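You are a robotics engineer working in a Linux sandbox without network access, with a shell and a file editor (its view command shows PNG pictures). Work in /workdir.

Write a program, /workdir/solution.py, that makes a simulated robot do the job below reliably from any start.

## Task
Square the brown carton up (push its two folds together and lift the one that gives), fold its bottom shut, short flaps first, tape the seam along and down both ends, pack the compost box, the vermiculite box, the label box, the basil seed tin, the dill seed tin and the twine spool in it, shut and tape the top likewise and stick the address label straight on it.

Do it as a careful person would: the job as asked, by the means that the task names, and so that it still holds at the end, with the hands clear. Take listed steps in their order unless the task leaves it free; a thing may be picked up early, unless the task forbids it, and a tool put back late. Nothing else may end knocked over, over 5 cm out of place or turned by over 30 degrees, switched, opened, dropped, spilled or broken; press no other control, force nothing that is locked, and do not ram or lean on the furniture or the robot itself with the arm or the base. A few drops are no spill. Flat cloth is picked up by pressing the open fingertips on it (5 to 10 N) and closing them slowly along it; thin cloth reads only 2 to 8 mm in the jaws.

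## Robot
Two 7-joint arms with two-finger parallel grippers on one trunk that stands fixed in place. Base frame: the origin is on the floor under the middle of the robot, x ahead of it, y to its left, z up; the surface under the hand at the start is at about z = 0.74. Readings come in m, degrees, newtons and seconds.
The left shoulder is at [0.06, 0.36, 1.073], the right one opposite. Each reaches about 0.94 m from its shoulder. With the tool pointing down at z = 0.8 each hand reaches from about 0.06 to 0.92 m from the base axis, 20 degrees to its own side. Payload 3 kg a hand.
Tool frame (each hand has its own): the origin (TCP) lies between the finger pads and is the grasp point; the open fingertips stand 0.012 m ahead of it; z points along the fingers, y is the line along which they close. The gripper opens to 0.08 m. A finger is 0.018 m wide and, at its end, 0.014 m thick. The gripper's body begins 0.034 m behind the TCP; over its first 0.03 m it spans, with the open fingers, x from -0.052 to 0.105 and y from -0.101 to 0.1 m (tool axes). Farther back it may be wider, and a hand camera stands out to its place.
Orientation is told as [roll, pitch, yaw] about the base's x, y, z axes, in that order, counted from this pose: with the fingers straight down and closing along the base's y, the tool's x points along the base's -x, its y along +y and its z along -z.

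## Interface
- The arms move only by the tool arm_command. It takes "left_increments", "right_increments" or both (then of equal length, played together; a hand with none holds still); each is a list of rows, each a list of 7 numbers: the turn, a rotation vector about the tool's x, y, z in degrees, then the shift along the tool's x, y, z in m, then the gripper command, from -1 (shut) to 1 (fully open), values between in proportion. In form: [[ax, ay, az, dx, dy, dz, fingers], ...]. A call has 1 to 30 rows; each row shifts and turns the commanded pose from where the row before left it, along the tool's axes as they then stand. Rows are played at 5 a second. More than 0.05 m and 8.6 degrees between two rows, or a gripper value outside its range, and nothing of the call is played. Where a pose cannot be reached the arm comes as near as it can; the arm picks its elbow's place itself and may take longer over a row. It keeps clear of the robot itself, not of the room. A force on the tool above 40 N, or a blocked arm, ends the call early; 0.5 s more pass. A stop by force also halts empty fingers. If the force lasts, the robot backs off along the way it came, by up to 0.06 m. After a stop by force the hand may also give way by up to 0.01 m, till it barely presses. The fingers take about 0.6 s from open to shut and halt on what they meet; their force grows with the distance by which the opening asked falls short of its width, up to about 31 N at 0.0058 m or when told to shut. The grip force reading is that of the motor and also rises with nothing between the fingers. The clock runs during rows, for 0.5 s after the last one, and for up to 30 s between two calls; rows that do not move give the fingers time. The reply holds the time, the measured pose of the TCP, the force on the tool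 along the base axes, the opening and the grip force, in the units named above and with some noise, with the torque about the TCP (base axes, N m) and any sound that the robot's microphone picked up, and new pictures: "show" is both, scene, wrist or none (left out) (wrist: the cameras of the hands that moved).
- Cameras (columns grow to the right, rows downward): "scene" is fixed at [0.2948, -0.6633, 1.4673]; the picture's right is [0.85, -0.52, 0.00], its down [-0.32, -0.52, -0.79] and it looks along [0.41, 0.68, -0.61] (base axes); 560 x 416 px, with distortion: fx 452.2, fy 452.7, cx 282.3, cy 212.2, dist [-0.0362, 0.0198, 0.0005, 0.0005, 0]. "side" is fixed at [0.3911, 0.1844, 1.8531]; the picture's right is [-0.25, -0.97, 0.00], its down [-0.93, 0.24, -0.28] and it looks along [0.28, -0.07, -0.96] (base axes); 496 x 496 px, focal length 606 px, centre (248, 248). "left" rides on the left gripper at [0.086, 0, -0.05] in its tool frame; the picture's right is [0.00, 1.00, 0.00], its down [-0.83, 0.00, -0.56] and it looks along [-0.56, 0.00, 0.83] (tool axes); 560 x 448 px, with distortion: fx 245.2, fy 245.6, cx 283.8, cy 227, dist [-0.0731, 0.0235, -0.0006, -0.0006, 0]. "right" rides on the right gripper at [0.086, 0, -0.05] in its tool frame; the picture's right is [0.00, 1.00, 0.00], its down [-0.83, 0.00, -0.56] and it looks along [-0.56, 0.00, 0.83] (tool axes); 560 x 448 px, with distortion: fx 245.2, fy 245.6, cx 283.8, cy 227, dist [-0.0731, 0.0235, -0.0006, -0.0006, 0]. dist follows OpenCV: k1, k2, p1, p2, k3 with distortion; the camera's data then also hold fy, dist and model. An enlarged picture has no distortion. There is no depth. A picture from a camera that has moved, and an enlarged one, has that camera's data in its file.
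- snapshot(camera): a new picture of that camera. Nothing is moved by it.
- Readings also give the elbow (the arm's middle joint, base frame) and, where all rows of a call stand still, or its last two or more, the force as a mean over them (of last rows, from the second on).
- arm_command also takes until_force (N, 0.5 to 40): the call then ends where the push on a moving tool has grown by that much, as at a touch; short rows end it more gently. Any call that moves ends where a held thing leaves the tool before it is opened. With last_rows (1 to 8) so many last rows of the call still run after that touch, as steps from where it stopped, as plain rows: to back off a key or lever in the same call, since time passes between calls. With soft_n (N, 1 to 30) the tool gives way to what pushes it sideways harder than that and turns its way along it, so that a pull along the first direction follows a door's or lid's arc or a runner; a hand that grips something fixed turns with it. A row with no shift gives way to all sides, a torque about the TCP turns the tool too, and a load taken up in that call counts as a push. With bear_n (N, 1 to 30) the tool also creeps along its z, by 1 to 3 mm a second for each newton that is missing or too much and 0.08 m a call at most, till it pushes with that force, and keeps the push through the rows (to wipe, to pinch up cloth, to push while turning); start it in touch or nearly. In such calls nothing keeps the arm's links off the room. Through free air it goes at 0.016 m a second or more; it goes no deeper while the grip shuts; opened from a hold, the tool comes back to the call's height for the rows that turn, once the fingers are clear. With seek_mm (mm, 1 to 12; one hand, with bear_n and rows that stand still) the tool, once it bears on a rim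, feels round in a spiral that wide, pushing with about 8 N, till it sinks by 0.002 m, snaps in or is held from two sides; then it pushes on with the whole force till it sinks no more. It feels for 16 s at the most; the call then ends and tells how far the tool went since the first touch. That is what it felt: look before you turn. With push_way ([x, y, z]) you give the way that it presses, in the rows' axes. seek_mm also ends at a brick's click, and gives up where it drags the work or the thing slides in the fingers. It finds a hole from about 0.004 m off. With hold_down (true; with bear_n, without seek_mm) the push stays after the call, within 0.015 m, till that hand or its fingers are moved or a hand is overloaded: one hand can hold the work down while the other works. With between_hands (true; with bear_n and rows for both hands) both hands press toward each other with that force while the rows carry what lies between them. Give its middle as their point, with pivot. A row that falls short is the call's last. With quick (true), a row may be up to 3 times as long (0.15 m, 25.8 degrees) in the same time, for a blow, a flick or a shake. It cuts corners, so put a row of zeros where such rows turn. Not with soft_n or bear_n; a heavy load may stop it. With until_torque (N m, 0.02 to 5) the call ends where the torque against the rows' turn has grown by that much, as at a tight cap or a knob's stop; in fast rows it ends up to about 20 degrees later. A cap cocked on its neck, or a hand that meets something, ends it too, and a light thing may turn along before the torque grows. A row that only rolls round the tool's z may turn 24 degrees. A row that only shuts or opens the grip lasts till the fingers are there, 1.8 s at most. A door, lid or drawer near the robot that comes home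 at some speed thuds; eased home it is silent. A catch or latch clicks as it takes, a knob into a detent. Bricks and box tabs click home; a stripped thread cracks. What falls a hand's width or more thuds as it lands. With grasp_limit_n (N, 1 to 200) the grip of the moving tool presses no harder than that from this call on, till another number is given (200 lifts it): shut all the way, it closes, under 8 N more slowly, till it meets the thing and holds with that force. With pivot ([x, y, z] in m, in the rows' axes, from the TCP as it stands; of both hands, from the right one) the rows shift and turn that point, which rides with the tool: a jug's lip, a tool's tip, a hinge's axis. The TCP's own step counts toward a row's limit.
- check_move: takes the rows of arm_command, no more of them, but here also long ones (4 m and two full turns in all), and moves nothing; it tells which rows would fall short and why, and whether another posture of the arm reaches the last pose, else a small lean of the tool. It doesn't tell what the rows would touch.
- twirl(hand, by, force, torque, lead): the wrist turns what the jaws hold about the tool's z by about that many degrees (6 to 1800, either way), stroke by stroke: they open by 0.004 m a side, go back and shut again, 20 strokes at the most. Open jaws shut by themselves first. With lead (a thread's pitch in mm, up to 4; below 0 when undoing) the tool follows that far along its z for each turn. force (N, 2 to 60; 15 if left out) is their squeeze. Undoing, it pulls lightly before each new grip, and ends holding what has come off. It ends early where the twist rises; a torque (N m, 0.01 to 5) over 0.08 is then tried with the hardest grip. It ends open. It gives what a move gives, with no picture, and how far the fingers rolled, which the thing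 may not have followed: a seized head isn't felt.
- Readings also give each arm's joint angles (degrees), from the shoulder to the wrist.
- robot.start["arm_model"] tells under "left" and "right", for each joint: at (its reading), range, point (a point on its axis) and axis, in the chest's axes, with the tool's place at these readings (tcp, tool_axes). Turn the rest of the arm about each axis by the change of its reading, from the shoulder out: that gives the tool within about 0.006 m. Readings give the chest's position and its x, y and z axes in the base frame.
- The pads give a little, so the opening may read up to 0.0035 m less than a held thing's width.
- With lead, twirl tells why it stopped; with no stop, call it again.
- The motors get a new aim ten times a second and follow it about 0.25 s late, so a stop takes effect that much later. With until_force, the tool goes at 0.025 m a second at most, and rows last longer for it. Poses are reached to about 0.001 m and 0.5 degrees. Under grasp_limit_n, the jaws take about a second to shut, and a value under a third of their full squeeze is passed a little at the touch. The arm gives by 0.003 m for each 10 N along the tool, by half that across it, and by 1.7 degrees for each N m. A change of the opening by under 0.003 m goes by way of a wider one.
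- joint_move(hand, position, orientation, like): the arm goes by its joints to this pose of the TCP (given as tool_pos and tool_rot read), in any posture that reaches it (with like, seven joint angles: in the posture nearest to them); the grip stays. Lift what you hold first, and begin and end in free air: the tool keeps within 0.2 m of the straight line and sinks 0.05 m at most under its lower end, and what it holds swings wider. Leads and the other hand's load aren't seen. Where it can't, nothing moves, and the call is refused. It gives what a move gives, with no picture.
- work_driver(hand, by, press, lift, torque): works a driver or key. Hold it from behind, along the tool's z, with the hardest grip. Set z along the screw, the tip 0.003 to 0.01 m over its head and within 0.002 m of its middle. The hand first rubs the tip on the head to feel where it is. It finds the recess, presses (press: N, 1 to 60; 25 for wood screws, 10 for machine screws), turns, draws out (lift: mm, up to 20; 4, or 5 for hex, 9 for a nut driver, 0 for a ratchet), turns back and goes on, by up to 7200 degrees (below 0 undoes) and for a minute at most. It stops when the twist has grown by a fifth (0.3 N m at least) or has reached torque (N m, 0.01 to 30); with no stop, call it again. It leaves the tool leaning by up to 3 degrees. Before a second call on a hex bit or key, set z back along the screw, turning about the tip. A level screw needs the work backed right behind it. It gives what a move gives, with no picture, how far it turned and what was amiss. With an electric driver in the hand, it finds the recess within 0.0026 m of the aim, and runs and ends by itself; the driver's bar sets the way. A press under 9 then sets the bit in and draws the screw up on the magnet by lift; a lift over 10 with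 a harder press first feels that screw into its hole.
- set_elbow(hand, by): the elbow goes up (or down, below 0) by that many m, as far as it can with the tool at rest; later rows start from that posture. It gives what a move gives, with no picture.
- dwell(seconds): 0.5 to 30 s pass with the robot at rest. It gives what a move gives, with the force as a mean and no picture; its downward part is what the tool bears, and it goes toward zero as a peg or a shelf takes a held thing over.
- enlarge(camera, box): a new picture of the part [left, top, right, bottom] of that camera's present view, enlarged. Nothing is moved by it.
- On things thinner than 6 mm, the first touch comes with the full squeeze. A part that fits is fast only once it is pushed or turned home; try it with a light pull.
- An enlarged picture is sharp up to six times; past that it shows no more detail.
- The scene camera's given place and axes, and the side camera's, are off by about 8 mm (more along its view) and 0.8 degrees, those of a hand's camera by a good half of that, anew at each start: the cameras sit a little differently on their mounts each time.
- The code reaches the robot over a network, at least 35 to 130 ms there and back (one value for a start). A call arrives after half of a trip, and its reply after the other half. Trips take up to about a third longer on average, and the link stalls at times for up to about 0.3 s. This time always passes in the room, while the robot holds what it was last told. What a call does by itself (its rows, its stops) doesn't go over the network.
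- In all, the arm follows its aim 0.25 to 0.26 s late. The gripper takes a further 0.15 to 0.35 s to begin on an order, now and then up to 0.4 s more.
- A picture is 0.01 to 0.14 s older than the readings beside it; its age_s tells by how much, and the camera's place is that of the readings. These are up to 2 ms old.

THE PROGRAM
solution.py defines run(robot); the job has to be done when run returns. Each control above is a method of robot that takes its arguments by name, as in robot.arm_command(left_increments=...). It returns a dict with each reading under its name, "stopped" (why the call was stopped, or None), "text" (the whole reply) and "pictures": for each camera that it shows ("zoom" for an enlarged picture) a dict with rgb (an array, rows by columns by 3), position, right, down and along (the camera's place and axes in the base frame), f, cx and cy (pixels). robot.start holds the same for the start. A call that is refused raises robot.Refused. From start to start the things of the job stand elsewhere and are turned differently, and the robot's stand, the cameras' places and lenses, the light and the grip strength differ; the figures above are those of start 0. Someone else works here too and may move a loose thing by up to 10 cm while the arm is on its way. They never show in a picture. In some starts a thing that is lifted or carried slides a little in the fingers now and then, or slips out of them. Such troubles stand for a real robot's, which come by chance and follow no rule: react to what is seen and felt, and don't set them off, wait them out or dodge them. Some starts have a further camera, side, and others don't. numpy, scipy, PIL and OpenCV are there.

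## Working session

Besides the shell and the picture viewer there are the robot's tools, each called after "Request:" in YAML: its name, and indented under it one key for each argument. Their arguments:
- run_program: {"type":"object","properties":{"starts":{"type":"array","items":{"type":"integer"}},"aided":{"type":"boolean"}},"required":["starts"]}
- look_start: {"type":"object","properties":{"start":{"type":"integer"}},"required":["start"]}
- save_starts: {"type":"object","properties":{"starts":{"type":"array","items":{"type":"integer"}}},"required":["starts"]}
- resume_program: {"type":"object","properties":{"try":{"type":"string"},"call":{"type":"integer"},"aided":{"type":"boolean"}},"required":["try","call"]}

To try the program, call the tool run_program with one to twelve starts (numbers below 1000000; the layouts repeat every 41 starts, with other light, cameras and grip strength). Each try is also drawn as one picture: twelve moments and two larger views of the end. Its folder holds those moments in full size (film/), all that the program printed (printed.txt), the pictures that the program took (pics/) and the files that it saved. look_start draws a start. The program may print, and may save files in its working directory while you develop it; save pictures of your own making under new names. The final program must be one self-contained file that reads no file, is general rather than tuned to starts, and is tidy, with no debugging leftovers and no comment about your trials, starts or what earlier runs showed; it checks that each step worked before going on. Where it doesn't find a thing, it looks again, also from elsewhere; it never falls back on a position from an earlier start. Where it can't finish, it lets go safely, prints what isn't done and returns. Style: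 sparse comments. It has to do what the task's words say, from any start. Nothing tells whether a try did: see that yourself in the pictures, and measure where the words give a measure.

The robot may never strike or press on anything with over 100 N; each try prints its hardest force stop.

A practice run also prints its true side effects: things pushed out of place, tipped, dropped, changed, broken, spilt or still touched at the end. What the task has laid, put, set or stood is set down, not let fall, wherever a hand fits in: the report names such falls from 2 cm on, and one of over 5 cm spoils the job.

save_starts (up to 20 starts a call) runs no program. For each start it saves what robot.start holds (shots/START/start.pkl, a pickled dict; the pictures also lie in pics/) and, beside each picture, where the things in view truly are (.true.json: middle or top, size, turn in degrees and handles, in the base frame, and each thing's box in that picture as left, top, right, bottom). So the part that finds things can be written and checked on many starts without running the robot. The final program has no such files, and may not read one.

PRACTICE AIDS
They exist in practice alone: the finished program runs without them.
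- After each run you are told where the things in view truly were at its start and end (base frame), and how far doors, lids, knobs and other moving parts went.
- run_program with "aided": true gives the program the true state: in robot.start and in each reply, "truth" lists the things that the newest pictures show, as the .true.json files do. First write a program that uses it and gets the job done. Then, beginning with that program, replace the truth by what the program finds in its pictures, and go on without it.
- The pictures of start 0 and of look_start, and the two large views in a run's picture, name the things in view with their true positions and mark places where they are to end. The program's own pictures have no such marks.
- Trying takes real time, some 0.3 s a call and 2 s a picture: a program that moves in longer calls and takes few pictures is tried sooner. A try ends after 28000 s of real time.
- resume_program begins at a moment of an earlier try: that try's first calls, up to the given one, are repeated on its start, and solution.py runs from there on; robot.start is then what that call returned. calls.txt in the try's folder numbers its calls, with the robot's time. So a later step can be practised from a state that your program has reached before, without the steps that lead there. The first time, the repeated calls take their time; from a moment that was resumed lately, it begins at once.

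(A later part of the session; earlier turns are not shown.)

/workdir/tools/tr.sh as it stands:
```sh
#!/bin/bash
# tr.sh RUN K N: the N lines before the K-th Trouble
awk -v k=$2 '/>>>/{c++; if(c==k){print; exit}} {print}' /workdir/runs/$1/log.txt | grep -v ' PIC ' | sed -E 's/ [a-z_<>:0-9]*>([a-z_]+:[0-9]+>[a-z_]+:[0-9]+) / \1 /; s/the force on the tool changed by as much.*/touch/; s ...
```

```bash
cd /workdir; tools/tr.sh 057_start142 1 16 200; echo; tools/tr.sh 057_start134 1 14 220; grep -v "wrist spin" tmp/mall.txt | cut -c1-120 | head -30
```

```text
110 173.8 drag:1431>touch:365 |r [0.49,-0.141,0.764] F[0.1,0.0,-0.3] g0.060 q[10,27,16,140,12,10,-78] 
      ! ["stopped in row 5 (right hand): touch
111 177.1 bring_flat:1498>drag:1433 |l [0.472,0.102,0.766] F[3.0,0.9,5.9] g0.059 q[17,27,14,140,15,9,-75] |r [0.472,-0.143,0.763] F[0.8,-1.2,3.6] g0.060 q[9,26,17,144,12,7,-78]
112 178.5 bring_flat:1498>drag:1434 |l [0.47,0.103,0.871] F[-0.7,0.5,-0.4] g0.060 q[16,9,16,144,16,23,-74] |r [0.47,-0.142,0.872] F[0.0,0.5,-0.6] g0.060 q[5,7,22,147,16,23,-78]
    follow flat carton True [0.4727, -0.0204, 90.2134] [0.9, 0.9] err(mm,deg) [-0.3, -0.4] 0.2 tilt 0 age 0 
115 182.4 rest:1186>travel:434 |r [0.6,-0.458,1.079] F[0.0,-1.2,0.1] g0.060 q[-13,0,2,118,0,62,-101]
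116 186.3 approach:1323>travel:434 |l [0.757,0.422,0.853] F[0.3,-0.3,0.2] g0.060 q[6,43,-8,90,-26,51,-72]
    follow tape gun True [0.7369, 0.4635, 270.4935] [0.99, 0.95] err(mm,deg) [-1.1, 0.5] 0.5 tilt 0 age 0 
118 187.3 put_aside:1422>take:1337 |l [0.758,0.422,0.838] F[0.8,0.0,0.4] g0.060 q[6,44,-8,89,-26,50,-72]
119 190.5 put_aside:1422>take:1338 |l [0.757,0.421,0.774] F[-0.3,-0.5,-0.9] g0.060 q[6,52,-8,87,-26,46,-69]
120 192.9 take:1339>squeeze:346 |l [0.757,0.421,0.774] F[-1.2,-0.3,0.0] g0.022 q[6,52,-8,87,-26,46,-69]
    hub [1.4, 0.6, -2.0] {'yaw': 91.0, 'tilt': 0}
122 194.5 put_aside:1422>take:1346 |l [0.756,0.422,0.845] F[-0.7,-0.3,-4.6] g0.022 q[6,43,-7,90,-26,50,-72]
123 216.3 set_down:1378>travel:434 |l [0.695,0.166,0.855] F[0.0,0.0,-1.2] g0.000 q[23,41,0,90,-26,62,-52] 
      ! ['heard: thud', 'stopped in row 11 (left hand): the held thing left the tool; the commanded pose is now the measured one']
  >>> Trouble: stopped in row 11 (left hand): the held thing left the tool.

193 379.0 tape:1833>press:354 |r [0.467,-0.045,1.114] F[0.0,-1.7,4.1] g0.022 q[-74,56,113,149,-127,42,87] 
      ! ['heard: rip']
194 382.7 tape:1833>press:354 |r [0.43,0.011,1.115] F[0.7,-1.5,3.1] g0.022 q[-65,47,118,148,-122,53,86] 
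      ! ['heard: rip']
195 386.3 tape:1833>press:354 |r [0.392,0.067,1.108] F[0.1,0.2,2.0] g0.022 q[-55,35,119,144,-116,60,85] 
      ! ['heard: rip, rip']
196 389.9 tape:1833>press:354 |r [0.357,0.122,1.094] F[-0.4,-0.3,0.6] g0.022 q[-42,19,114,138,-107,63,82] 
      ! ['heard: rip, rip']
197 396.6 tape:1839>roll:1793 |r [0.306,0.2,1.028] F[-0.5,0.9,4.2] g0.022 q[-42,-27,118,125,-84,51,71] 
      ! ['heard: rip']
198 397.7 tape:1839>roll:1793 |r [0.304,0.202,1.024] F[0.3,-0.3,4.3] g0.022 q[-42,-28,118,124,-84,51,70]
199 401.1 meet:1798>touch:365 |r [0.319,0.181,1.024] F[-0.2,-0.4,4.4] g0.023 q[-40,-26,115,128,-87,51,72] 
      ! ['heard: rip, rip']
  >>> Trouble: the roller did not meet the end of the carton.
41 done; times 914 1334
measure:1284>rest:1188 left REFUSED 2 (-0.076, '25') 5,25
raise_wall:1571>rest:1188 left REFUSED 3 (-0.082, '25') 5,25,27
take:1334>approach:1323 left hand near carton 1 (0.003, '13') 13
square_up:1581>feel_folds:1535 left hand near leaflet 1 (-0.003, '7') 7
square_up:1581>raise_wall:1570 left hand near vermiculite box 1 (0.001, '25') 25
put_down:1416>set_down:1383 left margin j4 1 (4.935, '33') 33
raise_wall:1571>rest:1186 left margin j4 4 (4.111, '6') 6,11,26,33
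square_up:1581>raise_wall:1570 left margin j4 3 (4.377, '6') 6,26,33
stand_up:1630>tumble:1608 left margin j4 11 (1.285, '11') 6,7,11,14,20,21
stand_up:1630>tumble:1610 left margin j4 6 (1.808, '11') 6,11,14,26,33,37
take:1334>approach:1323 right hand near carton 1 (0.001, '4') 4
bring_flat:1498>drag:1431 right hand near tape gun 3 (-0.003, '30') 27,30,32
put_down:1416>set_down:1383 right hand near tape gun 1 (0.003, '1') 1
bring_flat:1497>approach:1323 right margin j4 2 (4.59, '33') 10,33
put_down:1416>set_down:1388 right margin j4 1 (4.925, '33') 33
seal:1778>rest:1186 right margin j4 1 (3.431, '40') 40
stick_label:1957>peel_label:1937 right margin j6 3 (1.644, '34') 2,15,34
stick_label:1957>peel_label:1938 right margin j6 3 (2.781, '34') 2,15,34
```

View /workdir/runs/057_start142/film.png

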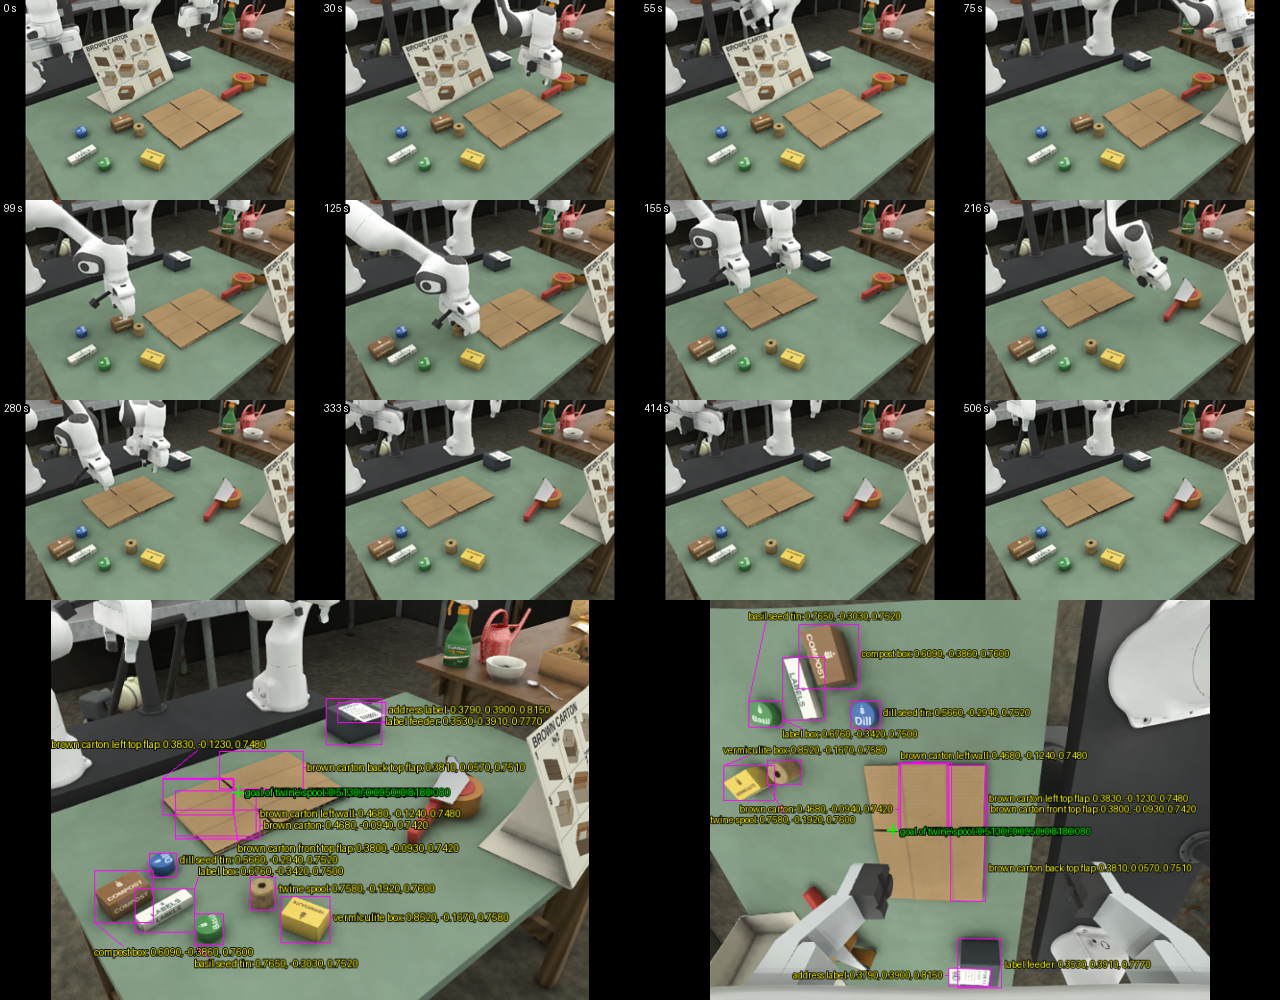

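```bash
cd /workdir; wc src/*.py
```

```text
    74    176   1423 src/a_geom.py
   388   2281  17827 src/b_arm.py
   346   1957  15674 src/c_see.py
   129    890   6891 src/d_things.py
   136   1091   7377 src/e_plan.py
   983   5972  50733 src/f_job.py
    97    787   6269 src/z_dev.py
  2153  13154 106194 total
```

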